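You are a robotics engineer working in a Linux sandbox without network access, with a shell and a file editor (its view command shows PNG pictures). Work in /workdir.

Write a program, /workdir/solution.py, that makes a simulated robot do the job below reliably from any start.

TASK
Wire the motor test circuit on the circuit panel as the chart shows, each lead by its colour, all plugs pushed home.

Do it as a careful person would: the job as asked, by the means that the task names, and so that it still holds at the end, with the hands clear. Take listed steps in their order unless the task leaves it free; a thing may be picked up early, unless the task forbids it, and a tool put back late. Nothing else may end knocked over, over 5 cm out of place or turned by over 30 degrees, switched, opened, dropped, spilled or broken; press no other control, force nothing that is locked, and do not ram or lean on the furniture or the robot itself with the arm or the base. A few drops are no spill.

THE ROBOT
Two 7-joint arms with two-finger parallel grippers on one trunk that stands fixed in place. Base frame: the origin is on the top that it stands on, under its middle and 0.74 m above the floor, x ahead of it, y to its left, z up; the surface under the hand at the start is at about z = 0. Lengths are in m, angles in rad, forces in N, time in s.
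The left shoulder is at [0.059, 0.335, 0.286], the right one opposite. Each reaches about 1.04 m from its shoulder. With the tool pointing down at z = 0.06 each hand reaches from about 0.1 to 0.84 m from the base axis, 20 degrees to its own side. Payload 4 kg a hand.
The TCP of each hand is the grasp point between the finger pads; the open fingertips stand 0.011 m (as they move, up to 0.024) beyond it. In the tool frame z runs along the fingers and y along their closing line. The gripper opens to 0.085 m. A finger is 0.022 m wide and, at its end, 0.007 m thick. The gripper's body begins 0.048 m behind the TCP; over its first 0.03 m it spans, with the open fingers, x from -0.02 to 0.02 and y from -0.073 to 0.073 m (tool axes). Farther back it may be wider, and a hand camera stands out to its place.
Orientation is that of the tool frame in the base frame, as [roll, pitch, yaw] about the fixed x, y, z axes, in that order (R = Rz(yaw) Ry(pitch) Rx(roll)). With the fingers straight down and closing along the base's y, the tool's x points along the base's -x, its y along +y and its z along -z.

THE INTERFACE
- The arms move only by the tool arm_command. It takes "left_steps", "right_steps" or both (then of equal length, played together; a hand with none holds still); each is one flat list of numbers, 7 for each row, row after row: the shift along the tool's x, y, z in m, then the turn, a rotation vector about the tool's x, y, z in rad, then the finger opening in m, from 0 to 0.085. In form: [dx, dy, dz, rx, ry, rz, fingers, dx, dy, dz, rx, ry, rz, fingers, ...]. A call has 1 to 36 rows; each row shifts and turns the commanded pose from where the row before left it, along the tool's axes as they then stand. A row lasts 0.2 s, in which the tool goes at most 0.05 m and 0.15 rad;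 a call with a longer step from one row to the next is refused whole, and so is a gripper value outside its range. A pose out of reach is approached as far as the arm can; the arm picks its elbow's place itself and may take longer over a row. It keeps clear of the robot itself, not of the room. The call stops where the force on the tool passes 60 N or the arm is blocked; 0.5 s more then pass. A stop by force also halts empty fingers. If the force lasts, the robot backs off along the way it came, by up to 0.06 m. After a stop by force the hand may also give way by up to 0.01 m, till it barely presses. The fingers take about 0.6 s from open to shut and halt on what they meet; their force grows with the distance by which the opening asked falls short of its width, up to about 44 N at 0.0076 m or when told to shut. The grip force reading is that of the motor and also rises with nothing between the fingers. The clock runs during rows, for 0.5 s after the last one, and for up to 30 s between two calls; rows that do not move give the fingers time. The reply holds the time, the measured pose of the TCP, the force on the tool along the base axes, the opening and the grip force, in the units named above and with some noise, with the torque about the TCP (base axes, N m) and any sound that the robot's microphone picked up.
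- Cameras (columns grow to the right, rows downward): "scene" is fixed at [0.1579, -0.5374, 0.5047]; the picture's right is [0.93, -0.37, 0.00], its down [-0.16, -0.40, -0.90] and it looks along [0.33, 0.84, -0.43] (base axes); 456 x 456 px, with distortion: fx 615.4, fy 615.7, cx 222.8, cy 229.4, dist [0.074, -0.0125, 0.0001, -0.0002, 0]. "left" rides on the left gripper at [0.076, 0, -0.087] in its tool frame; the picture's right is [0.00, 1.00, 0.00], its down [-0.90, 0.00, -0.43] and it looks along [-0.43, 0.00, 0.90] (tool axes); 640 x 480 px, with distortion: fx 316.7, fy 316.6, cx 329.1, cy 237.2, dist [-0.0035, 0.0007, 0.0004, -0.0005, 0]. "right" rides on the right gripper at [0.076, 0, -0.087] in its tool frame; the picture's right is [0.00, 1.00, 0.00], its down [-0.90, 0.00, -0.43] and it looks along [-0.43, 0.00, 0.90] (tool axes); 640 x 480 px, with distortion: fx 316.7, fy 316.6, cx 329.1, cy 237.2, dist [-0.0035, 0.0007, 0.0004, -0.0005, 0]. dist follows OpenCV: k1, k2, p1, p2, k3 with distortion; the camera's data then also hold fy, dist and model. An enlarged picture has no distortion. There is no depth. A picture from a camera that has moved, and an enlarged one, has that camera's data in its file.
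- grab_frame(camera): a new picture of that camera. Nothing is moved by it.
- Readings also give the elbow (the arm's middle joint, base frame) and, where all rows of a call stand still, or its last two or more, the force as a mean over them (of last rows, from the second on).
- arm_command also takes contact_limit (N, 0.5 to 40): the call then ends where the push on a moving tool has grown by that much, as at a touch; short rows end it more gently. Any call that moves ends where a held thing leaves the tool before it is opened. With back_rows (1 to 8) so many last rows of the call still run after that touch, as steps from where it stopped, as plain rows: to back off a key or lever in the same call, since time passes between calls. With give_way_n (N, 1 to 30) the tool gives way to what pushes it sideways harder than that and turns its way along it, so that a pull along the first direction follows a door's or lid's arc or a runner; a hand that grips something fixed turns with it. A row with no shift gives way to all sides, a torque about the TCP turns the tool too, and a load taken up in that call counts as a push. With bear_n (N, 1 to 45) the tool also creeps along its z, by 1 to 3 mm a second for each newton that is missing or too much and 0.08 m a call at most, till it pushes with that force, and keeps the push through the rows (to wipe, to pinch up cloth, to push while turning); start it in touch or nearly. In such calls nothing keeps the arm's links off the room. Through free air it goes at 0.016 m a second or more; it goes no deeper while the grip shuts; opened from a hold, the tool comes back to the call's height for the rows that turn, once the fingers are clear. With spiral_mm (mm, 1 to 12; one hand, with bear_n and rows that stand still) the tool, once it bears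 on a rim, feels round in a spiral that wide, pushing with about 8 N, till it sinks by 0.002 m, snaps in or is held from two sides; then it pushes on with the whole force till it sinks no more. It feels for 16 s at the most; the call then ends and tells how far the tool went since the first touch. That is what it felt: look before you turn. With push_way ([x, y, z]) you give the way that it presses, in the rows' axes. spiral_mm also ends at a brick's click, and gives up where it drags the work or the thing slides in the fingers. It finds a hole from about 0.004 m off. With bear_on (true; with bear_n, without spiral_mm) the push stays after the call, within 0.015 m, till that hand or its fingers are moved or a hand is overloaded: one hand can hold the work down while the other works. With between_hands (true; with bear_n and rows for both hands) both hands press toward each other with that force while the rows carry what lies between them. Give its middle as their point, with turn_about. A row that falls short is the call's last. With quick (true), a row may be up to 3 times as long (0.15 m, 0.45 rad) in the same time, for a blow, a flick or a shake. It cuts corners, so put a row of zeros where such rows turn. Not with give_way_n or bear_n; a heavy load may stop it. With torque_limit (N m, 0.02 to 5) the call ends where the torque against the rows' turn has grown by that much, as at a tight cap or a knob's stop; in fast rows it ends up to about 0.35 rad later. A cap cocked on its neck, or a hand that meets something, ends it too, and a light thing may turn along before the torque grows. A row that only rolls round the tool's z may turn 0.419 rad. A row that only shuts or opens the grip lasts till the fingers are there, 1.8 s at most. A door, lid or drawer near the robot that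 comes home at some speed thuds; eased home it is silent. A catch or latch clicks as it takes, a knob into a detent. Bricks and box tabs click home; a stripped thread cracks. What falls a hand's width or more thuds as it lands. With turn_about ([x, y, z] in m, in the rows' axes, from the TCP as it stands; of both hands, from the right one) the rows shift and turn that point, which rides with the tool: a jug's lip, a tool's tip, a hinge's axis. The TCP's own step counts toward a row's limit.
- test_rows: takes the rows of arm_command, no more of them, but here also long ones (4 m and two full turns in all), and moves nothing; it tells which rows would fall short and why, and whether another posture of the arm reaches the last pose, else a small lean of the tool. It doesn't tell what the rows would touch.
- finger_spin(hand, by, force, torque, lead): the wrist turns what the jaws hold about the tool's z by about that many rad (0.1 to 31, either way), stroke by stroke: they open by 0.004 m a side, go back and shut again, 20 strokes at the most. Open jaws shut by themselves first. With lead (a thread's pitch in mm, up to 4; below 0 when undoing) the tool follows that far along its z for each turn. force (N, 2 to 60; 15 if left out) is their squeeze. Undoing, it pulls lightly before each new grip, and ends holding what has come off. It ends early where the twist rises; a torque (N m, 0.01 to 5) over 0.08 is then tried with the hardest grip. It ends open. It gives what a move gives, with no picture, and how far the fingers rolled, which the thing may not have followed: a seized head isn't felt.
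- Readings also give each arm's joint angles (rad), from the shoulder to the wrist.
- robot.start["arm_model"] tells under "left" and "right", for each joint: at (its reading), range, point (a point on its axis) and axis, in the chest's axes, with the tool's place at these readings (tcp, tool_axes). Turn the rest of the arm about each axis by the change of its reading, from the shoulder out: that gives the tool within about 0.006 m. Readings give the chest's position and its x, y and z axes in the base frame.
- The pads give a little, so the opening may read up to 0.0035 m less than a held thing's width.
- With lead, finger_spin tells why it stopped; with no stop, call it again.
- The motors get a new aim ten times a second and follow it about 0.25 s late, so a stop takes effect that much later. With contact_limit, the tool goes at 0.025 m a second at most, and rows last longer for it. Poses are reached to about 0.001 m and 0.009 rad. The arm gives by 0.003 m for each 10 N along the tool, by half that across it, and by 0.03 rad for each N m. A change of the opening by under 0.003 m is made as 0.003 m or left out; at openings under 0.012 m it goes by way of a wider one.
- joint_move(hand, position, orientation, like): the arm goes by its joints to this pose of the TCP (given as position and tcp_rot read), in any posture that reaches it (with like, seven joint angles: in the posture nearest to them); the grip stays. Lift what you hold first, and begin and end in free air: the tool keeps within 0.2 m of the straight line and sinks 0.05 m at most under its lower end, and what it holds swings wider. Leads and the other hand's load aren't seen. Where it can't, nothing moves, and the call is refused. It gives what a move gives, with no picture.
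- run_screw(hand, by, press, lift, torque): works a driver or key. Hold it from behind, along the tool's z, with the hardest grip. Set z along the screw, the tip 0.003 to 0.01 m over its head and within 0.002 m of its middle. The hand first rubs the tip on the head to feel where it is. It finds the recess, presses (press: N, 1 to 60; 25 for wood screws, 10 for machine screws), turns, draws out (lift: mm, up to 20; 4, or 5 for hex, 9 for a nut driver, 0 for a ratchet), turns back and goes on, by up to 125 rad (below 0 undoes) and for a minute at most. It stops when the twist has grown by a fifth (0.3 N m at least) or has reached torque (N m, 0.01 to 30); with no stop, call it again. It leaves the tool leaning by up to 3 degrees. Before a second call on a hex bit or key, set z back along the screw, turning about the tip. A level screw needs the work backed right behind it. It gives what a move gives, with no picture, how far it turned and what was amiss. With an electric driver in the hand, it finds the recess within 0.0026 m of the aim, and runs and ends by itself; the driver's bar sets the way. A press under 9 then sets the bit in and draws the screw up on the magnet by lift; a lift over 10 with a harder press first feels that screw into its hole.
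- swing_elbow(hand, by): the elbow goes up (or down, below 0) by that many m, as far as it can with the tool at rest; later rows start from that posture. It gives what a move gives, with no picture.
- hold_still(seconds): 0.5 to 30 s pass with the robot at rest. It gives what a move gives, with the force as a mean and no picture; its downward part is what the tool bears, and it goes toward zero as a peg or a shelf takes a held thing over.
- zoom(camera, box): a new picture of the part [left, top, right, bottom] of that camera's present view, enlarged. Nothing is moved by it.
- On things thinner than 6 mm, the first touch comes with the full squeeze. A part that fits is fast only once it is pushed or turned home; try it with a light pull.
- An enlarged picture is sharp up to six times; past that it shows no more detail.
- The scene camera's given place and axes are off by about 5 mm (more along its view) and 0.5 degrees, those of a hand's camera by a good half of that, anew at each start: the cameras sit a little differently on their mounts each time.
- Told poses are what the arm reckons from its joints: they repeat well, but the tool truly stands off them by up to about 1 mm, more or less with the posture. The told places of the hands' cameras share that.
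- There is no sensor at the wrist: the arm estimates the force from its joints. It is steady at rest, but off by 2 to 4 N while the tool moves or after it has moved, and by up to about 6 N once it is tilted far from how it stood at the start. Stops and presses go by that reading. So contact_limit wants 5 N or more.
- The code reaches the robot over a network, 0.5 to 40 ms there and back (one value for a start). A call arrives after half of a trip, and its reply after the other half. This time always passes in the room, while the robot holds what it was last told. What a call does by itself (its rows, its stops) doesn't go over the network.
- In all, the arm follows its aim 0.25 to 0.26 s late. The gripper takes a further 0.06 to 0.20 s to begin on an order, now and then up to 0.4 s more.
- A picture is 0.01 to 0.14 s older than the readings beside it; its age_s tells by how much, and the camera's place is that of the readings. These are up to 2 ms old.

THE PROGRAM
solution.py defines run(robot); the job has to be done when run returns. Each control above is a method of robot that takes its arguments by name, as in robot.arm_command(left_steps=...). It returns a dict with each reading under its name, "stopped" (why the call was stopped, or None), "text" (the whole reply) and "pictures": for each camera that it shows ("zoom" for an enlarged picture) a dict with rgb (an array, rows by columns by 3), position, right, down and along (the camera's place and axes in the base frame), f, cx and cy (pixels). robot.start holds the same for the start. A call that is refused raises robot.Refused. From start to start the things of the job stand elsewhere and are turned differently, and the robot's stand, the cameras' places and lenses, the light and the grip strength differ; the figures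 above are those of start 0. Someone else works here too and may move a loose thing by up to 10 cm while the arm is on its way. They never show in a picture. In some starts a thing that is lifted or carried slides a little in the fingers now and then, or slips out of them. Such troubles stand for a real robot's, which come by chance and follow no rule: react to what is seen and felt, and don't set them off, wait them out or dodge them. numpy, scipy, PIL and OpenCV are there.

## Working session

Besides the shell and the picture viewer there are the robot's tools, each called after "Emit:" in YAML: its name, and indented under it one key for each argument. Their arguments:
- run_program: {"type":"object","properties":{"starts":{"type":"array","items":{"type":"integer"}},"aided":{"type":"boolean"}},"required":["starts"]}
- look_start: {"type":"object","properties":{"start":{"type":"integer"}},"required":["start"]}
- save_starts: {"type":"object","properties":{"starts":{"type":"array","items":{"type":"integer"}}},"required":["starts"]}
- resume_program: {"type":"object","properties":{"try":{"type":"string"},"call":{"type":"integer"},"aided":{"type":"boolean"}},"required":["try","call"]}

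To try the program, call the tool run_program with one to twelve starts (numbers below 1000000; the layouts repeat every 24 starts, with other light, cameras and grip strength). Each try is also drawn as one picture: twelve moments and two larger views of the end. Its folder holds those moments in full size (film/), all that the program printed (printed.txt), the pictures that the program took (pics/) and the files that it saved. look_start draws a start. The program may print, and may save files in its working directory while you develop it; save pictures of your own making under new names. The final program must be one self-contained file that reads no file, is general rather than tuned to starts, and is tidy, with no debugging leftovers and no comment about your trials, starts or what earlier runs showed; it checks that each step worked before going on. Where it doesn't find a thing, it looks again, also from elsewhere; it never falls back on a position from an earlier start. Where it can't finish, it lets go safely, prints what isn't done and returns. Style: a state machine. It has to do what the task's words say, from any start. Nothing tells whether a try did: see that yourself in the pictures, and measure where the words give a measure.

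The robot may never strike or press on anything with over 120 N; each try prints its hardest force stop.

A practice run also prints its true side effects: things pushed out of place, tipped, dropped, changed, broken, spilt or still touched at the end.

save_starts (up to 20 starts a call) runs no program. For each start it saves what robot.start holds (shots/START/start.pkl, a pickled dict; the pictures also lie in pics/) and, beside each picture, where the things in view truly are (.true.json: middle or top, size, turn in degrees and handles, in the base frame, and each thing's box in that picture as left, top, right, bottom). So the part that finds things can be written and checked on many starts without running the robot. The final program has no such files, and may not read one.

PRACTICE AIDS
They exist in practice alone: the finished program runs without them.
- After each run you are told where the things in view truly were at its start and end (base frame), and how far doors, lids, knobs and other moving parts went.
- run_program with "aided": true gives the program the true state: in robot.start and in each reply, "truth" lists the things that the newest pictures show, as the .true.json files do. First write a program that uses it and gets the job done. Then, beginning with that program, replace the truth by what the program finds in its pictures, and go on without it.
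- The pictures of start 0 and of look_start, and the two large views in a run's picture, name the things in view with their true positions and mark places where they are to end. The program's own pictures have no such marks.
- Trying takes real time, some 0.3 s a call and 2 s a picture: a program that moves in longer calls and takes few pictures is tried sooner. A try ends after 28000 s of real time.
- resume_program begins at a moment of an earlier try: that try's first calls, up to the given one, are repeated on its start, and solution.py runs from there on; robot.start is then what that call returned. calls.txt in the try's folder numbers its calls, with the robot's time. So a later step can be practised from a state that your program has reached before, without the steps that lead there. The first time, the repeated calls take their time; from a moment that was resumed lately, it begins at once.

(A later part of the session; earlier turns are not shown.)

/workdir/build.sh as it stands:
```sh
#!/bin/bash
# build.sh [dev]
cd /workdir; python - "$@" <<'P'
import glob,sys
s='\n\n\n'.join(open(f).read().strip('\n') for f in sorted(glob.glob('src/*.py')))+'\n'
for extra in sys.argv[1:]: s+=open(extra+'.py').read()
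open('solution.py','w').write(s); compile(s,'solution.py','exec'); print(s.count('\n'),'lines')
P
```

```bash
cd /workdir && cut -c1-160 runs/030_start35/log.txt
```

```text
   panel [218.9 -80.9] -104.1
>> insert: the plug sticks in METER -
RECOVER #48 t=205
WATCH #51 t=209
   blue METER - [0.247 0.159 0.006] az -165 el 0 m 0.59 ('left', 1, 10, 0, 0, 0.007) True {'r': 2, 'y': 2, 'g': 2, 'b': 2}
INSPECT #51 t=209
   make room left
   panel [214.5 -76.3] -104.5
   stands blue None
WATCH #55 t=217
   part l10/14
   panel [213.3 -77. ] -104.5
   blue METER - [0.244 0.109 0.012] az 74 el -37 m 0.53 ('left', 1, 20, 0, 10, 0.007) True {'r': 2, 'y': 2, 'g': 2, 'b': 1}
APPROACH #62 t=227
   [0.244 0.109 0.012] az 75 el -35 m 0.49 err [0.2 0.5 1.4] tilt 35/54
PICK #64 t=234
   w 10.8
HAND_OVER #68 t=244
   make room right
>> hand_over: the hands cannot meet
RECOVER #69 t=248
   panel? [213.3 -77. ] -104.5
   panel [214.5 -76.6] -104.6
LAY_DOWN #72 t=257
WATCH #77 t=271
   panel [214.1 -76.3] -104.7
   yellow SWITCH 1 [0.361 0.24  0.006] az -160 el 0 m 0.64 ('left', 1, 0, 0, 0, 0.007) True {'r': 2, 'y': 2, 'g': 2, 'b': 1}
   cpu 16
APPROACH #83 t=277
   [0.361 0.241 0.006] az -160 el 0 m 0.53 err [ 1.  -0.2 -0.5] tilt 0/90
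PICK #86 t=302
   w 10.8
HAND_OVER #90 t=312
   meet [0.36  0.147 0.187] (0, 20)
   held [-4.5 20.7] ang 89 moved [-0.5  0.4] 1 m 0.71 w 10.8 err [ 0.7 -1.3  0.1] tilt 26/65
INSERT #100 t=329
   panel [214.6 -76.3] -104.7
   held [ 4.8 36. ] ang 22 moved [0.4 0.5] 2 m 0.57 w 10.8 err [ 0.1 -0.1  0.2] tilt 88/1
   probe 0.5 0.1 11.9
   feel True cam -30
  #111 arm_command:  ['heard: snap']
   home True n2 [ 0.4 -0.3  3.1] F [2.2 3.8 1.9]
  #113 arm_command:  ['heard: pop']
   panel [214.9 -76.4] -104.7
   held [ 4.8 36.2] ang 22 moved [-0.   0.2] 1 m 0.59 w 10.8 err [0.4 0.5 0.4] tilt 89/1
   stroke
   probe 0.1 -0.1 12.0
   feel True cam -30
  #126 arm_command:  ['heard: snap']
   home True n1 [0.1 0.  1.4] F [4.1 1.5 2.1]
LET_STAND #127 t=370
>> yellow plug is in SWITCH 1
>> not done: red plug in BATTERY +, red plug in SWITCH 2, yellow plug in METER +, green plug in BATTERY -, green plug in MOTOR -, blue plug in METER -, blue plu
```

```bash
cd /workdir && ./build.sh dev
```

```text
2540 lines
```

Emit:
run_program:
  starts: [30,32,45,59,61,71,52,58]
  aided: true

```text
start 30: the program ran to its end; ended at 697 s after 365 calls; force stops 0; side effects: none; picture: runs/031_start30/film.png
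truly, at the start (base frame, m): red patch lead middle [0.323, 0.594, 0.002]; yellow patch lead middle [0.509, 0.604, 0.002]; yellow plug middle [0.402, 0.578, 0.006], turned -68.0 degrees; yellow plug middle [0.415, 0.547, 0.006], turned -68.0 degrees; blue patch lead middle [0.327, 0.446, 0.002]; blue plug middle [0.233, 0.504, 0.006], turned -113.0 degrees; blue plug middle [0.22, 0.473, 0.006], turned -113.0 degrees; green patch lead middle [0.532, 0.361, 0.002]; green plug middle [0.429, 0.402, 0.006], turned -103.0 degrees; green plug middle [0.421, 0.369, 0.006], turned -103.0 degrees; wiring chart middle [0.544, 0.105, 0.133], turned -91.0 degrees; circuit panel middle [0.268, 0.162, 0.028], turned -116.0 degrees
truly, at the end (base frame, m): red patch lead middle [0.352, 0.162, 0.06]; red plug middle [0.288, 0.134, 0.05], turned -126.0 degrees; red plug middle [0.34, 0.242, 0.05], turned 110.0 degrees; yellow patch lead middle [0.308, 0.225, 0.072]; yellow plug middle [0.22, 0.204, 0.05], turned -69.0 degrees; yellow plug middle [0.303, 0.164, 0.05], turned -73.0 degrees; blue patch lead middle [0.172, 0.204, 0.061]; blue plug middle [0.183, 0.126, 0.05], turned -36.0 degrees; blue plug middle [0.205, 0.173, 0.05], turned -41.0 degrees; green patch lead middle [0.261, 0.152, 0.085]; green plug middle [0.168, 0.096, 0.05], turned 134.0 degrees; green plug middle [0.325, 0.211, 0.05], turned -97.0 degrees; circuit panel middle [0.268, 0.162, 0.028], turned -116.0 degrees; wiring chart middle [0.544, 0.105, 0.133], turned -91.0 degrees
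done: all plugs are home
t=697 calls=365

start 32: the program ran to its end; ended at 588 s after 342 calls; force stops 0; side effects: none; picture: runs/031_start32/film.png
truly, at the start (base frame, m): red patch lead middle [0.514, 0.585, 0.002]; red plug middle [0.412, 0.626, 0.006], turned -103.0 degrees; red plug middle [0.404, 0.593, 0.006], turned -103.0 degrees; yellow patch lead middle [0.439, 0.468, 0.004]; yellow plug middle [0.356, 0.544, 0.006], turned -124.0 degrees; yellow plug middle [0.341, 0.515, 0.006], turned -126.0 degrees; blue patch lead middle [0.448, 0.509, 0.003]; blue plug middle [0.353, 0.458, 0.006], turned -50.0 degrees; blue plug middle [0.369, 0.429, 0.006], turned -53.0 degrees; green patch lead middle [0.365, 0.343, 0.002]; green plug middle [0.273, 0.406, 0.006], turned -116.0 degrees; green plug middle [0.258, 0.375, 0.006], turned -116.0 degrees; circuit panel middle [0.298, 0.164, 0.028], turned -100.0 degrees; wiring chart middle [0.607, 0.049, 0.133], turned -91.0 degrees
truly, at the end (base frame, m): red patch lead middle [0.386, 0.194, 0.115]; red plug middle [0.326, 0.142, 0.05], turned -164.0 degrees; red plug middle [0.346, 0.261, 0.05], turned -84.0 degrees; yellow patch lead middle [0.312, 0.225, 0.069]; yellow plug middle [0.241, 0.191, 0.05], turned 122.0 degrees; yellow plug middle [0.331, 0.176, 0.05], turned -54.0 degrees; blue patch lead middle [0.181, 0.156, 0.073]; blue plug middle [0.226, 0.107, 0.05], turned -73.0 degrees; blue plug middle [0.235, 0.158, 0.05], turned 5.0 degrees; green patch lead middle [0.275, 0.155, 0.125]; green plug middle [0.221, 0.073, 0.05], turned -176.0 degrees; green plug middle [0.34, 0.227, 0.05], turned -74.0 degrees; circuit panel middle [0.298, 0.164, 0.028], turned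 -100.0 degrees; teal t-shirt middle [0.332, -0.457, 0.044], its own corners (two of the hem, then the upper outer ends) [[0.324, -0.363, 0.004], [0.352, -0.468, 0.002], [0.204, -0.376, 0.012], [0.392, -0.388, 0.001]], the middle of its top edge [0.3, -0.568, 0.004], 12% lying open; calculator middle [0.62, -0.38, 0.01], turned -82.0 degrees; wiring chart middle [0.607, 0.049, 0.133], turned -91.0 degrees
done: all plugs are home
t=588 calls=342

start 45: the program ran to its end; ended at 1177 s after 670 calls; force stops 0; side effects: none; picture: runs/031_start45/film.png
truly, at the start (base frame, m): red patch lead middle [0.361, 0.598, 0.002]; red plug middle [0.25, 0.604, 0.006], turned -84.0 degrees; red plug middle [0.254, 0.57, 0.006], turned -84.0 degrees; yellow patch lead middle [0.522, 0.564, 0.002]; yellow plug middle [0.412, 0.554, 0.006], turned -76.0 degrees; yellow plug middle [0.421, 0.521, 0.006], turned -76.0 degrees; blue patch lead middle [0.318, 0.365, 0.002]; blue plug middle [0.216, 0.409, 0.006], turned -104.0 degrees; blue plug middle [0.208, 0.376, 0.006], turned -104.0 degrees; green patch lead middle [0.462, 0.411, 0.002]; green plug middle [0.353, 0.429, 0.006], turned -91.0 degrees; green plug middle [0.352, 0.395, 0.006], turned -91.0 degrees; wiring chart middle [0.541, 0.14, 0.133], turned -93.0 degrees; circuit panel middle [0.256, 0.156, 0.028], turned -99.0 degrees
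truly, at the end (base frame, m): red patch lead middle [0.281, 0.176, 0.065]; red plug middle [0.283, 0.131, 0.05], turned -69.0 degrees; red plug middle [0.303, 0.249, 0.05], turned -89.0 degrees; yellow patch lead middle [0.26, 0.228, 0.073]; yellow plug middle [0.198, 0.18, 0.05], turned -101.0 degrees; yellow plug middle [0.289, 0.165, 0.05], turned -116.0 degrees; blue patch lead middle [0.192, 0.157, 0.073]; blue plug middle [0.192, 0.146, 0.05], turned 147.0 degrees; blue plug middle [0.184, 0.095, 0.05], turned 16.0 degrees; green patch lead middle [0.259, 0.153, 0.08]; green plug middle [0.178, 0.062, 0.05], turned 167.0 degrees; green plug middle [0.297, 0.216, 0.05], turned -93.0 degrees; teal t-shirt middle [0.282, -0.407, 0.044], its own corners (two of the hem, then the upper outer ends) [[0.274, -0.313, 0.004], [0.302, -0.417, 0.002], [0.154, -0.326, 0.012], [0.342, -0.338, 0.001]], the middle of its top edge [0.25, -0.518, 0.004], 12% lying open; circuit panel middle [0.255, 0.153, 0.028], turned -100.0 degrees; wiring chart middle [0.541, 0.14, 0.133], turned -93.0 degrees
lay_down: the hand met something on its way down
insert: the blue plug did not go into MOTOR +
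hand_over: the yellow plug is not offered well
done: all plugs are home
t=1177 calls=670

start 59: the program ran to its end; ended at 713 s after 371 calls; force stops 0; side effects: none; picture: runs/031_start59/film.png
truly, at the start (base frame, m): red patch lead middle [0.346, 0.35, 0.002]; red plug middle [0.237, 0.331, 0.006], turned -72.0 degrees; red plug middle [0.247, 0.299, 0.006], turned -72.0 degrees; yellow patch lead middle [0.467, 0.297, 0.002]; yellow plug middle [0.358, 0.276, 0.006], turned -70.0 degrees; yellow plug middle [0.369, 0.244, 0.006], turned -70.0 degrees; blue patch lead middle [0.357, 0.207, 0.002]; blue plug middle [0.248, 0.195, 0.006], turned -75.0 degrees; blue plug middle [0.256, 0.162, 0.006], turned -75.0 degrees; green patch lead middle [0.438, 0.13, 0.002]; green plug middle [0.328, 0.141, 0.006], turned -87.0 degrees; green plug middle [0.33, 0.107, 0.006], turned -87.0 degrees; circuit panel middle [0.225, -0.079, 0.028], turned -103.0 degrees; wiring chart middle [0.542, -0.206, 0.133], turned -91.0 degrees
truly, at the end (base frame, m): red patch lead middle [0.281, -0.06, 0.069]; red plug middle [0.252, -0.103, 0.05], turned -70.0 degrees; red plug middle [0.278, 0.014, 0.05], turned -24.0 degrees; yellow patch lead middle [0.263, -0.027, 0.1]; yellow plug middle [0.17, -0.049, 0.05], turned 120.0 degrees; yellow plug middle [0.259, -0.069, 0.05], turned -90.0 degrees; blue patch lead middle [0.112, -0.126, 0.055]; blue plug middle [0.151, -0.133, 0.05], turned 73.0 degrees; blue plug middle [0.162, -0.082, 0.05], turned 60.0 degrees; green patch lead middle [0.242, -0.076, 0.101]; green plug middle [0.143, -0.166, 0.05], turned -3.0 degrees; green plug middle [0.271, -0.019, 0.05], turned -21.0 degrees; circuit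 panel middle [0.225, -0.079, 0.028], turned -103.0 degrees; teal t-shirt middle [0.282, -0.707, 0.044], its own corners (two of the hem, then the upper outer ends) [[0.274, -0.613, 0.004], [0.301, -0.717, 0.002], [0.153, -0.626, 0.012], [0.342, -0.638, 0.001]], the middle of its top edge [0.25, -0.818, 0.004], 12% lying open; calculator middle [0.57, -0.63, 0.01], turned -82.0 degrees; wiring chart middle [0.542, -0.206, 0.133], turned -91.0 degrees
done: all plugs are home
t=714 calls=371

start 61: the program ran to its end; ended at 627 s after 354 calls; force stops 0; side effects: none; picture: runs/031_start61/film.png
truly, at the start (base frame, m): red patch lead middle [0.442, 0.606, 0.002]; red plug middle [0.344, 0.657, 0.006], turned -108.0 degrees; red plug middle [0.333, 0.624, 0.006], turned -108.0 degrees; yellow patch lead middle [0.364, 0.497, 0.002]; blue patch lead middle [0.551, 0.508, 0.002]; blue plug middle [0.442, 0.49, 0.006], turned -72.0 degrees; blue plug middle [0.452, 0.458, 0.006], turned -72.0 degrees; green patch lead middle [0.443, 0.428, 0.002]; green plug middle [0.335, 0.456, 0.006], turned -93.0 degrees; green plug middle [0.333, 0.422, 0.006], turned -93.0 degrees; wiring chart middle [0.55, 0.11, 0.133], turned -93.0 degrees; circuit panel middle [0.277, 0.194, 0.028], turned -70.0 degrees; calculator middle [0.57, -0.33, 0.01], turned -82.0 degrees
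truly, at the end (base frame, m): red patch lead middle [0.304, 0.232, 0.081]; red plug middle [0.312, 0.189, 0.05], turned -37.0 degrees; red plug middle [0.271, 0.302, 0.05], turned -23.0 degrees; yellow patch lead middle [0.241, 0.19, 0.074]; yellow plug middle [0.213, 0.189, 0.05], turned 45.0 degrees; yellow plug middle [0.3, 0.221, 0.05], turned 94.0 degrees; blue patch lead middle [0.214, 0.097, 0.058]; blue plug middle [0.225, 0.157, 0.05], turned 33.0 degrees; blue plug middle [0.243, 0.109, 0.05], turned 27.0 degrees; green patch lead middle [0.289, 0.148, 0.073]; green plug middle [0.254, 0.076, 0.05], turned 31.0 degrees; green plug middle [0.282, 0.27, 0.05], turned -55.0 degrees; circuit panel middle [0.277, 0.194, 0.028], turned -70.0 degrees; wiring chart middle [0.55, 0.11, 0.133], turned -93.0 degrees
done: all plugs are home
t=627 calls=354

start 71: the program ran to its end; ended at 1006 s after 507 calls; force stops 0; side effects: none; picture: runs/031_start71/film.png
truly, at the start (base frame, m): red patch lead middle [0.403, 0.39, 0.002]; red plug middle [0.3, 0.349, 0.006], turned -60.0 degrees; red plug middle [0.317, 0.32, 0.006], turned -60.0 degrees; yellow patch lead middle [0.436, 0.255, 0.002]; yellow plug middle [0.326, 0.263, 0.006], turned -86.0 degrees; yellow plug middle [0.328, 0.229, 0.006], turned -85.0 degrees; blue patch lead middle [0.33, 0.199, 0.002]; blue plug middle [0.219, 0.192, 0.006], turned -78.0 degrees; blue plug middle [0.226, 0.159, 0.006], turned -78.0 degrees; green patch lead middle [0.469, 0.097, 0.002]; green plug middle [0.361, 0.122, 0.006], turned -95.0 degrees; green plug middle [0.359, 0.088, 0.006], turned -95.0 degrees; circuit panel middle [0.261, -0.098, 0.028], turned -88.0 degrees; wiring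 chart middle [0.547, -0.183, 0.133], turned -91.0 degrees
truly, at the end (base frame, m): red patch lead middle [0.269, -0.018, 0.072]; red plug middle [0.293, -0.114, 0.05], turned -173.0 degrees; red plug middle [0.289, 0.006, 0.05], turned -5.0 degrees; yellow patch lead middle [0.249, -0.067, 0.066]; yellow plug middle [0.2, -0.083, 0.05], turned -55.0 degrees; yellow plug middle [0.292, -0.08, 0.05], turned -107.0 degrees; blue patch lead middle [0.215, -0.148, 0.065]; blue plug middle [0.202, -0.169, 0.05], turned 134.0 degrees; blue plug middle [0.201, -0.117, 0.05], turned 80.0 degrees; green patch lead middle [0.255, -0.104, 0.076]; green plug middle [0.203, -0.203, 0.05], turned -91.0 degrees; green plug middle [0.29, -0.029, 0.05], turned -72.0 degrees; circuit panel middle [0.261, -0.098, 0.028], turned -88.0 degrees; wiring chart middle [0.547, -0.183, 0.133], turned -91.0 degrees
hand_over: the right hand has no free way
pick: the left elbow has no room
insert: the red plug did not go into BATTERY +
done: all plugs are home
t=1006 calls=507

start 52: the program ran to its end; ended at 732 s after 420 calls; force stops 0; side effects: none; picture: runs/031_start52/film.png
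truly, at the start (base frame, m): red patch lead middle [0.414, 0.403, 0.002]; red plug middle [0.31, 0.363, 0.006], turned -57.0 degrees; red plug middle [0.328, 0.334, 0.006], turned -57.0 degrees; yellow patch lead middle [0.528, 0.278, 0.002]; yellow plug middle [0.418, 0.267, 0.006], turned -75.0 degrees; yellow plug middle [0.427, 0.234, 0.006], turned -75.0 degrees; blue patch lead middle [0.362, 0.137, 0.002]; blue plug middle [0.256, 0.148, 0.006], turned -96.0 degrees; blue plug middle [0.252, 0.114, 0.006], turned -96.0 degrees; green patch lead middle [0.537, 0.064, 0.002]; green plug middle [0.445, 0.127, 0.006], turned -116.0 degrees; green plug middle [0.431, 0.096, 0.006], turned -116.0 degrees; circuit panel middle [0.274, -0.094, 0.028], turned -101.0 degrees; wiring chart middle [0.542, -0.226, 0.133], turned -94.0 degrees
truly, at the end (base frame, m): red patch lead middle [0.34, -0.059, 0.085]; red plug middle [0.302, -0.116, 0.05], turned -147.0 degrees; red plug middle [0.324, 0.002, 0.05], turned -96.0 degrees; yellow patch lead middle [0.302, -0.037, 0.078]; yellow plug middle [0.218, -0.065, 0.05], turned 143.0 degrees; yellow plug middle [0.308, -0.083, 0.05], turned -87.0 degrees; blue patch lead middle [0.162, -0.143, 0.057]; blue plug middle [0.201, -0.149, 0.05], turned 56.0 degrees; blue plug middle [0.211, -0.099, 0.05], turned 61.0 degrees; green patch lead middle [0.277, -0.122, 0.123]; green plug middle [0.195, -0.183, 0.05], turned 150.0 degrees; green plug middle [0.318, -0.032, 0.05], turned -73.0 degrees; circuit panel middle [0.274, -0.094, 0.028], turned -101.0 degrees; wiring chart middle [0.542, -0.226, 0.133], turned -94.0 degrees
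done: all plugs are home
t=732 calls=420

start 58: the program ran to its end; ended at 2942 s after 1453 calls; force stops 2, the hardest at 60 N; side effects: none; picture: runs/031_start58/film.png
truly, at the start (base frame, m): red patch lead middle [0.308, 0.304, 0.002]; red plug middle [0.207, 0.26, 0.006], turned -58.0 degrees; red plug middle [0.225, 0.231, 0.006], turned -58.0 degrees; yellow patch lead middle [0.532, 0.288, 0.002]; yellow plug middle [0.426, 0.258, 0.006], turned -66.0 degrees; yellow plug middle [0.44, 0.227, 0.006], turned -66.0 degrees; blue patch lead middle [0.399, 0.187, 0.002]; blue plug middle [0.307, 0.247, 0.006], turned -115.0 degrees; blue plug middle [0.293, 0.216, 0.006], turned -115.0 degrees; green patch lead middle [0.492, 0.083, 0.002]; green plug middle [0.396, 0.138, 0.006], turned -111.0 degrees; green plug middle [0.384, 0.106, 0.006], turned -111.0 degrees; wiring chart middle [0.549, -0.173, 0.133], turned -90.0 degrees; circuit panel middle [0.238, -0.117, 0.028], turned -91.0 degrees
truly, at the end (base frame, m): red patch lead middle [0.224, -0.075, 0.066]; red plug middle [0.269, -0.134, 0.05], turned -74.0 degrees; red plug middle [0.27, -0.014, 0.05], turned -87.0 degrees; yellow patch lead middle [0.23, -0.138, 0.135]; yellow plug middle [0.177, -0.099, 0.05], turned 133.0 degrees; yellow plug middle [0.269, -0.1, 0.05], turned -106.0 degrees; blue patch lead middle [0.195, -0.186, 0.077]; blue plug middle [0.176, -0.185, 0.05], turned 60.0 degrees; blue plug middle [0.177, -0.133, 0.05], turned 70.0 degrees; green patch lead middle [0.359, 0.243, 0.013]; green plug middle [0.361, 0.245, 0.006], turned -58.0 degrees; green plug middle [0.368, 0.239, 0.018], turned -133.0 degrees; circuit panel middle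 [0.238, -0.117, 0.028], turned -91.0 degrees; wiring chart middle [0.549, -0.173, 0.133], turned -90.0 degrees
insert: the blue plug did not go into MOTOR +
shove: the fingers did not shut on the green plug alone
approach: the green plug is not where it was seen
approach: the green plug is not where it was seen
approach: the green plug is not where it was seen
insert: the green plug did not go into BATTERY -
approach: the green plug is not where it was seen
approach: the green plug is not where it was seen
approach: the green plug is not where it was seen
approach: the green plug is not where it was seen
approach: the green plug is not where it was seen
hand_over: the green plug is not offered well
hand_over: the green plug is not offered well
not done: green plug in BATTERY -, green plug in MOTOR -
t=2942 calls=1453
```

```bash
cd /workdir; cat tmp/lg.sh; W=230 tmp/lg.sh 031:58 | cut -c1-230 | awk 'NR>2' | head -150
```

```text
#!/bin/bash
# lg.sh run:start [from to]
d=/workdir/runs/${1%%:*}_start${1##*:}
awk -v a=${2:-0} -v b=${3:-99999} '/^[A-Z_]+ #/{n=substr($2,2)+0} n>=a&&n<=b' $d/log.txt | sed -e 's/arm_command: stopped in row [0-9]* (\(.\)[a-z]* hand): /\1:/; s/the [a-z]* tool went since the first touch: //; s/it sank and bears again[^[]*/sank /; s/the force on the tool changed */touch /; s/  */ /g' | grep -v "^ part \|touch \[\]$\|^ panel \[\|feel True\|plug is in\|make room\|>> chart" | sed -e 's/held \[[^]]*\] ang \([0-9-]*\) moved \[[^]]*\] /held a\1 d/; s/ w 1[01]\.[0-9]//; s/ tilt [0-9\/]*//; s/probe [^ ]* [^ ]* /p/; s/ F \[[^]]*\]//; s/#[0-9]* arm_command: \[.heard: snap.\]/snap/; s/#[0-9]* .:sank .*snap.*/snap/; s/meet \[[^]]*\]/meet/; s/ {.*}//; s/array//' | awk '/^[A-Z_]+ #/{printf "\n%s", $1 $2; next}{printf " |%s", $0}' | grep -v "^PICK#[0-9]* *|* *$\|^LET_STAND#[0-9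]*$\|^RECOVER#[0-9]*$" | cut -c1-${W:-420}; echo
CALIBRATE#4 | unroll left [ 0.2 0.5 -1.3 1.8 0.6 1.1 -0.1] [ 1.2 0.2 0. 1.7 -0.1 1.1 0.5] | cal rms 0.042 [12, 12, 12, 12, 11, 12]
READ#19
WATCH#21 | red BATTERY + [0.217 0.226 0.006] az -147 el 0 m 0.69 ('left', 1, 20, -8, 0, 0.007) True
APPROACH#28 | [0.217 0.226 0.006] az -147 el 0 m 0.66 err [-0.2 0.6 -0.5]
HAND_OVER#34 | meet (0, 10) | held a69 d1 m 0.57 err [-0.1 -1. -0. ]
INSERT#44 | held a6 d2 m 0.76 err [0.9 0.8 0.7] | p12.1 | snap | home True n2 [ 0.3 -0.2 0.8]
WATCH#58 | panel? [ 238.3 -116.6] -90.4 | red SWITCH 2 [0.195 0.161 0.006] az 123 el 0 m 0.60 ('left', 1, 10, 0, 0, 0.007) True
APPROACH#63 | [0.195 0.161 0.006] az 122 el 0 m 0.55 err [ 0.4 -0. -0.5]
HAND_OVER#69 | meet (0, 20) | held a78 d2 m 0.63 err [ 0.6 -0.9 1. ]
INSERT#78 | wind 28 | held a-5 d20 m 0.69 err [ 1.3 -2.2 0.2] | wind 62 | held a20 d25 m 0.72 err [-0.6 0.1 0.8] | p12.9 | snap | home True n2 [-0.6 0.3 0.9]
WATCH#96 | blue METER - [0.285 0.22 0.006] az 156 el 0 m 0.63 ('left', 1, 10, 0, 0, 0.007) True
APPROACH#102 | [0.285 0.22 0.006] az 156 el 0 m 0.63 err [ 0.2 0.5 -0.5]
HAND_OVER#108 | meet (0, 20) | held a80 d0 m 0.63 err [ 0.3 -0.7 0.2]
INSERT#118 | held a19 d1 m 0.63 err [-0.7 -0.4 0.3] | p15.0 | p16.2 | p11.9 | snap | home True n2 [-0.6 0.4 0.4]
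WATCH#137 | blue MOTOR + [ 0.397 -0.011 0.006] az 48 el 0 m 0.42 ('left', 1, 0, 0, 0, 0.007) True
APPROACH#144 | [ 0.396 -0.011 0.007] az 40 el -22 m 0.63 err [-0.6 -0.2 0.7]
HAND_OVER#155 | meet (-80, 20) | held a-81 d1 m 0.81 err [-0.2 -0.1 1.3] | meet (80, 20) | held a-81 d0 m 0.81 err [ 0.5 -0.8 -0.1]
INSERT#172 | wind 81 | held not seen | wind 81 | held a-21 d41 m 0.57 err [-0. 0. -6.2] | wind 41 | held a-20 d2 m 0.82 err [ 1.2 -2.3 -4.3] | wind 0 | held a-19 d1 m 0.82 err [-0.5 -2.4 -5.1] | p11.3 | home False n2 [ 0. 5.3 -13.
LAY_DOWN#210
WATCH#215 | blue MOTOR + [0.306 0.087 0.006] az 45 el -14 m 0.65 ('left', 1, 10, 0, 0, 0.007) True
APPROACH#221 | [0.306 0.087 0.005] az 45 el -13 m 0.65 err [-0.1 -0.5 0.5]
HAND_OVER#227 | meet (0, 20) | held a78 d1 m 0.67 err [ 0.2 -0.8 0.8]
INSERT#237 | wind 98 | held a17 d2 m 0.68 err [0. 0. 0.7] | p12.1 | snap | home True n2 [-0.4 0.1 0.9]
WATCH#254 | yellow SWITCH 1 [0.432 0.224 0.006] az -154 el 0 m 0.61 ('left', 1, 0, 0, 0, 0.007) True
APPROACH#260 | [0.431 0.224 0.006] az -155 el 0 m 0.60 err [-0.2 0.6 -0.5]
HAND_OVER#266 | meet (0, 20) | held a88 d1 m 0.58 err [ 0.8 -1. 0.5]
INSERT#277 | held a22 d2 m 0.75 err [0.3 0.6 0.9] | p12.2 | snap | home True n2 [-0.4 -0.3 0.9]
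WATCH#290 | panel? [ 238.4 -116.5] -90.4 | yellow METER + [0.386 0.118 0.014] az 82 el -2 m 0.60 ('left', 1, 20, 0, 0, 0.034) False
APPROACH#295 | [0.386 0.118 0.017] az 82 el 4 m 0.63 err [-0. -0.6 0. ]
LAY_DOWN#302
WATCH#307 | unroll right [ 1.2 0.2 1.4 2.1 -0.3 1. 2. ] [ 0.1 0. 0.2 2. -0. 1.1 1.6] | yellow METER + [0.328 0.14 0.006] az 98 el 0 m 0.61 ('left', 1, 0, 0, 0, 0.007) True
APPROACH#313 | [0.327 0.14 0.006] az 98 el 0 m 0.59 err [ 0.5 0.1 -0.5]
HAND_OVER#319 | meet (0, 20) | held a89 d1 m 0.62 err [ 0.3 -0.9 1. ]
INSERT#329 | wind 85 | held a22 d1 m 0.72 err [0.5 0.3 0.9] | p12.3 | snap | home True n2 [-0.5 -0.2 0.9]
WATCH#345 | panel? [ 238.4 -116.1] -90.4 | green BATTERY - [0.381 0.119 0.006] az 172 el 0 m 0.48 ('left', 1, 20, 8, 20, 0.034) False
APPROACH#350 | [0.381 0.119 0.006] az 170 el 0 m 0.45 err [-0.1 -0.2 -0.5]
PICK#354 | w 0.0
SHOVE#357 |>> shove: the fingers did not shut on the green plug alone
WATCH#364 | green BATTERY - [0.368 0.084 0.006] az 171 el 0 m 0.59 ('left', 1, 10, 0, 0, 0.007) True
APPROACH#369 | [0.368 0.084 0.006] az 170 el 0 m 0.59 err [ 0.5 0.5 -0.5]
HAND_OVER#375 | meet (0, 20) | held a79 d1 m 0.65 err [ 0.7 -0.3 0.1]
INSERT#385 | held a16 d2 m 0.77 err [0.5 1. 1.1] | p12.7 | snap | home True n2 [ 0.5 -0.1 1. ]
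WATCH#399 | green MOTOR - [0.374 0.087 0.005] az 41 el -13 m 0.62 ('left', 1, 0, 0, 0, 0.022) False | cpu 10
APPROACH#404 | [0.374 0.087 0.005] az 41 el -13 m 0.58 err [-0.2 -0.3 0.5]
LAY_DOWN#410
WATCH#415 | panel? [ 239.3 -116.9] -90.5 | green MOTOR - [0.361 0.184 0.006] az 69 el 0 m 0.59 ('left', 1, 0, 0, 0, 0.022) False | cpu 10
APPROACH#422 | [0.361 0.183 0.006] az 69 el 0 m 0.56 err [ 0.4 -0.2 -0.5]
LAY_DOWN#428
WATCH#433 | panel? [ 239.3 -116.9] -90.5 | green MOTOR - [0.268 0.157 0.006] az 81 el 0 m 0.60 ('left', 1, 0, 0, 0, 0.022) False | cpu 9
APPROACH#440 | [0.269 0.156 0.006] az 81 el 0 m 0.55 err [ 0.3 -1. -0.5]
LAY_DOWN#446
WATCH#451 | panel? [ 239.3 -116.9] -90.5 | green MOTOR - [0.277 0.102 0.006] az 80 el 0 m 0.62 ('left', 1, 0, 0, 0, 0.022) False | cpu 9
APPROACH#457 | [0.277 0.103 0.006] az 80 el 0 m 0.58 err [-0.2 -0.4 -0.5]
LAY_DOWN#463
WATCH#468 | panel? [ 239.3 -116.9] -90.5 | green MOTOR - [0.326 0.128 0.006] az 70 el 0 m 0.62 ('left', 1, 0, 0, 0, 0.022) False | cpu 8
APPROACH#474 | [0.326 0.128 0.006] az 70 el 0 m 0.60 err [ 0. -0.4 -0.5]
LAY_DOWN#480
WATCH#487 | panel? [ 239.3 -116.9] -90.5 | green MOTOR - [0.336 0.076 0.006] az 43 el 0 m 0.62 ('left', 1, 0, 0, 0, 0.022) False | cpu 9
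APPROACH#493 | [0.336 0.075 0.006] az 43 el 0 m 0.60 err [-0.6 -0.3 -0.5]
LAY_DOWN#499
WATCH#504 | panel? [ 239.3 -116.9] -90.5 | green MOTOR - [0.283 0.134 0.006] az 87 el 0 m 0.61 ('left', 1, 0, 0, 0, 0.022) False | cpu 8
APPROACH#510 | [0.283 0.134 0.006] az 87 el 0 m 0.60 err [-0.2 -0.5 -0.5]
LAY_DOWN#516
WATCH#521 | panel? [ 239.3 -116.9] -90.5 | green MOTOR - [0.292 0.14 0.006] az 86 el 0 m 0.62 ('left', 1, 0, 0, 0, 0.012) False | cpu 9
APPROACH#527 | [0.292 0.141 0.006] az 86 el 0 m 0.62 err [ 0. -0.8 -0.5]
LAY_DOWN#533
WATCH#538 | panel? [ 239.3 -116.9] -90.5 | green MOTOR - [0.287 0.141 0.006] az 88 el 0 m 0.61 ('left', -1, 0, 0, 0, 0.022) False | cpu 9
APPROACH#544 | [0.287 0.142 0.006] az 88 el 0 m 0.53 err [-0.6 -0.6 -0.5]
LAY_DOWN#550
WATCH#555 | green MOTOR - [0.292 0.141 0.006] az 87 el 0 m 0.60 ('left', -1, 0, 0, 0, 0.012) False | cpu 8
APPROACH#560 | [0.291 0.141 0.006] az 87 el 0 m 0.56 err [-0.3 -0.4 -0.5]
LAY_DOWN#566
WATCH#571 | green MOTOR - [0.283 0.143 0.006] az 89 el 0 m 0.60 ('left', 1, 0, 0, 0, 0.034) False | cpu 7
APPROACH#576 | [0.284 0.143 0.006] az 89 el 0 m 0.56 err [-0.3 -0.3 -0.5]
LAY_DOWN#583
WATCH#588 | panel? [ 238.7 -116.9] -90.4 | green MOTOR - [0.301 0.157 0.006] az 74 el 0 m 0.60 ('left', 1, 0, 0, 0, 0.022) False | cpu 11
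APPROACH#594 | [0.302 0.157 0.006] az 74 el 0 m 0.59 err [ 0.4 -0. -0.5]
LAY_DOWN#600
WATCH#605 | panel? [ 238.7 -116.9] -90.4 | green MOTOR - [0.418 0.154 0.006] az 55 el 0 m 0.64 ('left', 1, 0, 0, 0, 0.022) False | cpu 9
APPROACH#611 | [0.417 0.152 0.006] az 56 el 0 m 0.58 err [-0.8 -0.8 -1.5]
LAY_DOWN#617
WATCH#622 | panel? [ 238.7 -116.9] -90.4 | green MOTOR - [0.384 0.154 0.006] az 56 el 0 m 0.61 ('left', 1, 0, 0, 0, 0.022) False | cpu 11
APPROACH#628 | [0.384 0.153 0.006] az 56 el 0 m 0.58 err [-0.6 0.1 -0.5]
LAY_DOWN#634
WATCH#639 | panel? [ 238.7 -116.9] -90.4 | green MOTOR - [0.371 0.145 0.006] az 58 el 0 m 0.62 ('left', 1, 0, 0, 0, 0.022) False | cpu 10
APPROACH#645 | [0.372 0.145 0.006] az 58 el 0 m 0.60 err [ 0.5 -0.3 0.5]
LAY_DOWN#651
WATCH#656 | panel? [ 238.7 -116.9] -90.4 | green MOTOR - [0.328 0.188 0.006] az 73 el 0 m 0.61 ('left', 1, 0, 0, 0, 0.022) False | cpu 9
APPROACH#662 | [0.328 0.187 0.006] az 73 el 0 m 0.60 err [ 0.4 -0.2 0.5]
LAY_DOWN#668
WATCH#673 | panel? [ 238.7 -116.9] -90.4 | green MOTOR - [0.241 0.103 0.005] az 101 el -13 m 0.49 ('left', 1, 20, 0, 0, 0.022) False | cpu 9
APPROACH#679 | [0.241 0.103 0.005] az 101 el -13 m 0.48 err [-0.3 0.7 0.5]
LAY_DOWN#685
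WATCH#690 | panel? [ 238.7 -116.9] -90.4 | green MOTOR - [0.374 0.13 0.006] az 53 el 0 m 0.63 ('left', 1, 0, 0, 0, 0.022) False | cpu 10
APPROACH#696 | [0.373 0.129 0.006] az 53 el 0 m 0.59 err [-0.7 -0.4 -0.5]
LAY_DOWN#702
WATCH#707 | panel? [ 238.7 -116.9] -90.4 | green MOTOR - [0.361 0.138 0.006] az 55 el 0 m 0.62 ('left', 1, 0, 0, 0, 0.012) False | cpu 11
APPROACH#713 | [0.36 0.137 0.006] az 55 el 0 m 0.61 err [-0.3 -0.3 -0.5]
LAY_DOWN#719
WATCH#724 | panel? [ 238.7 -116.9] -90.4 | green MOTOR - [0.367 0.127 0.006] az 51 el 0 m 0.63 ('left', -1, 0, 0, 0, 0.022) False | cpu 11
APPROACH#730 | [0.367 0.126 0.006] az 51 el 0 m 0.60 err [-0.4 -0.1 -0.5]
LAY_DOWN#737
WATCH#742 | green MOTOR - [0.363 0.131 0.006] az 53 el 0 m 0.62 ('left', -1, 0, 0, 0, 0.012) False | cpu 9
APPROACH#747 | [0.364 0.131 0.006] az 53 el 0 m 0.61 err [-0.1 -0.4 -0.5]
LAY_DOWN#753
WATCH#758 | green MOTOR - [0.366 0.127 0.006] az 52 el 0 m 0.62 ('left', 1, 0, 0, 0, 0.034) False | cpu 10
APPROACH#763 | [0.366 0.127 0.006] az 52 el 0 m 0.60 err [-0.9 -0.4 -0.5]
LAY_DOWN#770
WATCH#775 | panel? [ 238.6 -117.6] -90.4 | unroll right [ 1.5 -0.9 1.7 2.3 0. 0.9 1.6] [-0.6 0.2 0.1 2.3 -0.6 1.4 2.6] | green MOTOR - [0.347 0.122 0.006] az 55 el 0 m 0.22 ('left', 1, 0, 0, 0, 0.007) True
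APPROACH#805 | again 3 None | again 2 None | [0.347 0.122 0.006] az 55 el 0 m 0.22 err [-16.1 -17.9 -0.5] |>> approach: the green plug is not where it was seen
WATCH#813 | green MOTOR - [0.333 0.117 0.006] az 64 el 0 m 0.09 ('left', 1, 10, 0, 0, 0.007) True
APPROACH#842 | again 3 None | again 2 None | [0.333 0.117 0.006] az 64 el 0 m 0.09 err [-28.9 -23.7 -0.5] |>> approach: the green plug is not where it was seen
WATCH#850 | green MOTOR - [0.332 0.11 0.006] az 63 el 0 m 0.12 ('left', 1, 0, 0, 0, 0.007) True
APPROACH#879 | again 3 None | again 2 None | [0.332 0.11 0.006] az 63 el 0 m 0.12 err [-30.2 -30.7 -0.5] |>> approach: the green plug is not where it was seen
WATCH#887
UNPLUG#922 | #929 arm_command: ['heard: pop']
LAY_DOWN#932
WATCH#937 | green BATTERY - [0.384 0.193 0.009] az -42 el 0 m 0.30 ('left', 1, 0, 0, 0, 0.007) True
APPROACH#944 | [0.38 0.191 0.006] az -108 el 0 m 0.48 err [-0.3 0.6 -0.5]
PICK#949 | w 20.7
SHOVE#952
WATCH#964 | green BATTERY - [0.352 0.25 0.006] az 154 el 0 m 0.50 ('left', 1, 0, 0, 0, 0.007) True
APPROACH#971 | [0.354 0.25 0.006] az 155 el 0 m 0.46 err [ 0.8 -0.4 -1.5]
HAND_OVER#977 | meet (0, 20) | held a85 d5 m 0.59 err [ 0.6 -1.3 0.3]
INSERT#987 | held a27 d6 m 0.66 err [0.1 0.8 1.4] | held a27 d0 m 0.64 err [-0.2 1.3 0.2] | p12.1 | home False n2 [ 0.2 -1.4 -7.6] | held not seen | held not seen | held not seen | held not seen | held not seen | held not seen | h
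LAY_DOWN#1048
WATCH#1053 | green BATTERY - [0.392 0.092 0.006] az 11 el 0 m 0.60 ('left', 1, 0, 0, 0, 0.007) True
APPROACH#1058 | [0.391 0.091 0.006] az 12 el 0 m 0.57 err [-0.3 -0.4 -0.5]
HAND_OVER#1064 | meet (0, 20) | held a90 d0 m 0.47 err [ 0.6 -1. 0.2]
INSERT#1074 | held a20 d0 m 0.69 err [0.1 1.4 0.3] | p12.4 | snap | home True n2 [ 0. -0.6 0.8]
WATCH#1088 | panel? [ 238.1 -116.3] -90.4 | green MOTOR - [ 0.377 -0.05 0.006] az -13 el 0 m 0.32 ('left', 1, 0, 0, 0, 0.007) True
APPROACH#1100 | again 3 None | again 2 None | [ 0.377 -0.05 0.006] az -13 el 0 m 0.32 err [ 97.6 0.1 -44.5] |>> approach: the green plug is not where it was seen
WATCH#1108 | panel? [ 237.8 -117.1] -90.4 | green MOTOR - [ 0.377 -0.05 0.006] az -13 el 0 m 0.32 ('left', 1, 10, 0, 0, 0.007) True
APPROACH#1119 | again 3 None | again 2 None | [ 0.377 -0.05 0.006] az -13 el 0 m 0.32 err [ 98.2 0.3 -44.5] |>> approach: the green plug is not where it was seen
WATCH#1127 | panel? [ 238.1 -117. ] -90.4 | green MOTOR - [ 0.377 -0.049 0.006] az -13 el 0 m 0.34 ('left', 1, 0, 0, 0, 0.022) False
APPROACH#1140 | again 3 None | again 2 None | [ 0.377 -0.049 0.006] az -13 el 0 m 0.34 err [ 97.9 1. -44.5] |>> approach: the green plug is not where it was seen
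WATCH#1148 | panel? [ 238.3 -116.9] -90.4 | green MOTOR - [ 0.377 -0.049 0.006] az -13 el 0 m 0.33 ('left', 1, 0, 0, 0, 0.012) False
APPROACH#1161 | again 3 None | again 2 None | [ 0.377 -0.049 0.006] az -13 el 0 m 0.33 err [ 97.6 0.9 -44.5] |>> approach: the green plug is not where it was seen
WATCH#1169 | panel? [ 237.7 -117. ] -90.4 | green MOTOR - [ 0.377 -0.05 0.006] az -13 el 0 m 0.33 ('left', -1, 0, 0, 0, 0.022) False
APPROACH#1181 | again 3 None | again 2 None | [ 0.377 -0.05 0.006] az -13 el 0 m 0.33 err [ 97.7 0.4 -44.5] |>> approach: the green plug is not where it was seen
WATCH#1189 | panel? [ 238.9 -117.2] -90.2 | panel? [ 237.7 -117.6] -90.4 | cpu 16
UNPLUG#1228 | #1235 arm_command: ['heard: pop']
LAY_DOWN#1238
WATCH#1243 | green BATTERY - [0.363 0.134 0.011] az -96 el 12 m 0.40 ('left', 1, 0, 0, 0, 0.007) True
APPROACH#1249 | again 2 0.64 | [0.362 0.134 0.011] az -96 el 13 m 0.64 err [-0.6 0.9 0. ]
HAND_OVER#1258 | meet (0, 20) | held a75 d15 m 0.59 err [ 1.2 -0.9 0.5]
INSERT#1268 | held a12 d3 m 0.47 err [-0.8 0.9 1.7] | p12.7 | snap | home True n3 [-0.7 -0.6 1.4]
WATCH#1283 | panel? [ 238.4 -116.2] -90.4 | unroll right [-1.3 -0.4 -1.6 2.4 -1.4 1.1 -2.5] [ 0.1 -0. -0.6 2.3 -1.1 0.6 -2.9] | panel? [ 239.1 -117.2] -90.2 | panel? [ 237.9 -117.7] -90.4
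UNPLUG#1320 | #1326 l:the force on the tool passed i [] | #1327 arm_command: ['heard: pop']
LAY_DOWN#1330
```

```bash
cd /workdir && sed -n 200,274p src/f_plans.py; sed -n 248,335p src/e_rig.py
```

```text
        frames[:, :3, 3] = np.column_stack([x, edge + y, z])
        costs = (4 * np.abs(x - 0.36) + 2.5 * np.abs(y - 0.12) + 4 * (z - 0.17) + np.abs(turn) / 100
                 + np.abs(pitch - 25) / 100 + np.abs(roll) / 200)
        return frames, costs

    def meeting(self, giver, held, taker, socket, seated, leash, takeovers=TAKEOVERS):
        """A handover, from the stances giver and taker, after which the plug can go into its socket."""
        rig, options = self.rig, []
        frames, costs = self.meeting_frames(giver.hand)
        costs += 0.15 * np.random.default_rng(0).random(len(costs))
        if leash:
            costs[np.linalg.norm(frames[:, :3, 3] - leash[0], axis=1) > leash[1]] = np.inf
        for takeover in takeovers:
            if (grip := takeover.pose(held)) is None:
                continue
            gives = frames @ inverse(takeover.plug_frame(held))
            total, fit = costs + takeover.cost, np.isfinite(costs)
            for hand, poses in ((giver.hand, gives), (giver.hand, gives @ HOVER),
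                                (taker.hand, gives @ grip), (taker.hand, gives @ grip @ APPROACH)):
                wrists = poses[:, :3, 3] - 0.31 * poses[:, :3, 2]
                fit &= rig.arms[hand].within_reach(poses) & (self.room.side_distance(wrists) > 0.07)
                fit &= poses[:, 2, 2] < -0.25
                total += np.maximum(poses[:, 2, 2] + 0.65, 0)
            best = np.flatnonzero(fit)[np.argsort(total[fit])][:400]
            for rank, index in enumerate(best[np.unique(np.geomspace(1, len(best), 24).astype(int) - 1)]
                                         if len(best) else []):
                options.append((total[index] + 0.03 * rank, gives[index], grip, takeover))
        for _, give, grip, takeover in sorted(options, key=lambda option: option[0])[:60]:
            take = give @ grip
            if rig.clearance([give, take], None, 0.1).min() < 0:
                continue
            path, giving = rig.route(giver, give, taker, leash) or (None, None)
            near = giving and rig.route(taker, take @ APPROACH, giving)
            taking = near and rig.trace(near[1], chain(take @ APPROACH, take), giving)
            gone = taking and rig.trace(giving, chain(give, give @ HOVER), taking)
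            if gone and self.insertion(taking, held.moved(inverse(grip)), socket, seated, gone, leash):
                return Meeting(path, takeover)
        return None

    def laying(self, stance, held, other, others, leash, avoid):
        """The path to over a free place where a held plug is easy to take, and the pose that lays it there."""
        rig = self.rig
        edge = place(self.room.panel, (-PANEL_HALF[0], 0, 0))[1]
        now, options = held.moved(stance.pose), []
        for x, y, yaw in itertools.product(np.arange(0.24, 0.47, 0.03), edge + np.arange(0.05, 0.25, 0.03),
                                           range(0, 360, 30)):
            plug = Plug(np.array([x, y, SLEEVE / 2 + MM]), heading(yaw))
            if leash and np.linalg.norm(plug.at(PLUG_BODY) - leash[0]) > leash[1] - 0.02:
                continue
            away = unit((plug.front - leash[0]) * (1, 1, 0)) if leash else heading(135)
            space = min([np.linalg.norm(plug.middle - each.middle) for each in [*others, *avoid]] + [0.07])
            options.append((angle_between(plug.axis, away) / 120 + angle_between(plug.axis, now.axis) / 300
                            + 3 * abs(x - 0.36) + 2 * abs(y - edge - 0.14) - 25 * space, plug))
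        options = [plug for _, plug in sorted(options, key=lambda option: option[0]) if self.is_handy(plug)][:40]
        poses = []
        for pitch, plug, side in itertools.product((0, 15, 30, 50, 75), options, (1, -1)):
            rise = max((PIN * np.sin(np.radians(pitch)) - 0.003), 0)
            wanted = frame(plug.front + rise * UP, heading(azimuth(plug.axis), pitch), np.cross(UP, plug.axis))
            poses.append(wanted @ inverse(frame(held.front, held.axis, np.array([0, side, 0]))))
        lowest = now.ends[now.ends[:, 2].argmin()]
        poses += [shifted(stance.pose, plug.front + rise * UP - lowest) for rise in (0, 0.02) for plug in options]
        for pose in poses:
            if pose[2, 2] > -0.4 or rig.clearance([pose], other, None) < 0 or plug_clearance([pose], others) < 0:
                continue
            top = raised(pose @ HOVER)
            found = rig.route(stance, top, other, leash)
            if found and rig.trace(found[1], chain(top, pose, pose @ HOVER), other):
                return found[0], pose
        return None

    def is_handy(self, plug):
        """Whether the left hand can take a plug that lies so, with its tool upright."""
        grip = frame(plug.front + 0.02 * UP, -UP, plug.axis)
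        return (self.rig.arms["left"].within_reach(np.array([grip, shifted(grip, 0.02 * heading(180))])).all()
                and self.room.side_distance(plug.front[None] + 0.1 * UP)[0] > 0.11)
    def clearance(self, poses, other, floor):
        """For each pose, how far the gripper is from coming too near anything.

        It has to stay floor above the table; with no floor it may all but touch the
        table, the panel and the other gripper.
        """
        poses = np.array(poses)
        points = np.vstack([FINGER_POINTS, HAND_POINTS]) @ poses[:, :3, :3].transpose(0, 2, 1)
        points += poses[:, None, :3, 3]
        free = np.minimum(self.room.side_distance(points) - np.minimum(MARGINS + 0.008, 0.014),
                          self.room.ground_distance(points) - MARGINS)
        for arm in self.arms.values():
            free = np.minimum(free, segment_distance(points, arm.points[1] * (1, 1, 0), arm.points[1]) - 0.08)
        if floor:
            free = np.minimum(free, points[..., 2] - floor)
        free = free.min(1)
        if other is not None:
            near = np.linalg.norm(poses[:, None, :3, 3] - other.skeleton, axis=-1).min(1) < 0.36
            if near.any():
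                points = points[near]
                links = cdist(points.reshape(-1, 3), other.skeleton) - LINK_RADII - 0.015
                body = box_distance(place(inverse(other.pose), points), HAND_BOXES[FINGER_BOXES:])
                free[near] = np.min([free[near], links.reshape(len(points), -1).min(1),
                                     body.min(1) - (0.02 if floor else 0.002)], axis=0)
        return free

    def link_clearance(self, skeletons, other):
        """For each skeleton, how far the arm is from coming too near anything."""
        links = skeletons[:, 2:]
        free = np.minimum(self.room.side_distance(links), self.room.ground_distance(links)) - self.caution
        if other is not None:
            reach = np.linalg.norm(links[:, :, None] - other.skeleton, axis=-1) - LINK_RADII
            body = box_distance(place(inverse(other.pose), links), HAND_BOXES)
            free = np.min([free, reach.min(-1) - 0.015, body - 0.012], axis=0)
        return (free - LINK_RADII[2:]).min(1)

    def trace(self, stance, poses, other, floor=None):
        """How the arm stands after these poses, or None if it can't follow them safely."""
        def too_near(free):
            return free[-1] < 0 or free.min() < min(free[0] - MM, 0)

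        arm = self.arms[stance.hand]
        if not arm.within_reach(np.array(poses[1:] or poses)).all():
            return None
        if too_near(self.clearance([stance.pose, *poses], other, floor)):
            return None
        if not (followed := arm.follow(stance.joints, poses)):
            return None
        joints, skeletons = followed
        if arm.is_flipped(joints) and not arm.is_flipped(stance.joints):
            return None
        if too_near(self.link_clearance(np.concatenate([stance.skeleton[None], skeletons]), other)):
            return None
        return Stance(stance.hand, joints, poses[-1], skeletons[-1])

    def route(self, stance, target, other, leash=None):
        """A path through free air and the stance at its end, or None.

        With a leash, a point and a length, the tool stays so near to that point.
        """
        start = stance.pose
        floor = min(0.11, start[2, 3] - 0.05, target[2, 3] - 0.05)
        if not self.arms[stance.hand].within_reach(target) or self.clearance([target], other, floor) < 0:
            return None
        outward = unit((start[:3, 3] + target[:3, 3] - 2 * self.arms[stance.hand].points[1]) * (1, 1, 0))
        aside = unit(self.arms[stance.hand].points[1] * (0, 1, 0))
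        detours = (0 * UP, 0.08 * UP, 0.05 * UP + 0.08 * outward, 0.05 * UP - 0.08 * outward,
                   0.05 * UP - 0.1 * aside, 0.05 * UP + 0.1 * aside)
        for long_way in (False, True):
            rough = sweep(start, target, 0.04, long_way)[::-3][::-1]
            ending = self.arms[stance.hand].follow(stance.joints, rough, strict=False)
            if not ending or self.link_clearance(ending[1][-1:], other) < -0.005:
                continue
            for detour in detours:
                poses = sweep(start, target, 0.032 if detour.any() else 0.04, long_way)
                if detour.any():
                    bulge = np.minimum(1.3 * np.sin(np.linspace(0, np.pi, len(poses) + 1)[1:]), 1)
                    poses = [shifted(pose, share * detour) for pose, share in zip(poses, bulge)]
                places = np.array([start, *poses])[:, :3, 3]
                if np.linalg.norm(np.diff(places, axis=0), axis=1).max() > 0.049:
                    continue
                if leash:
                    reach = np.linalg.norm(places - leash[0], axis=1)
                    if reach.max() > max(leash[1], reach[0], reach[-1]) + MM:
                        continue
                if end := self.trace(stance, poses, other, floor):
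                    return poses, end
        return None
```

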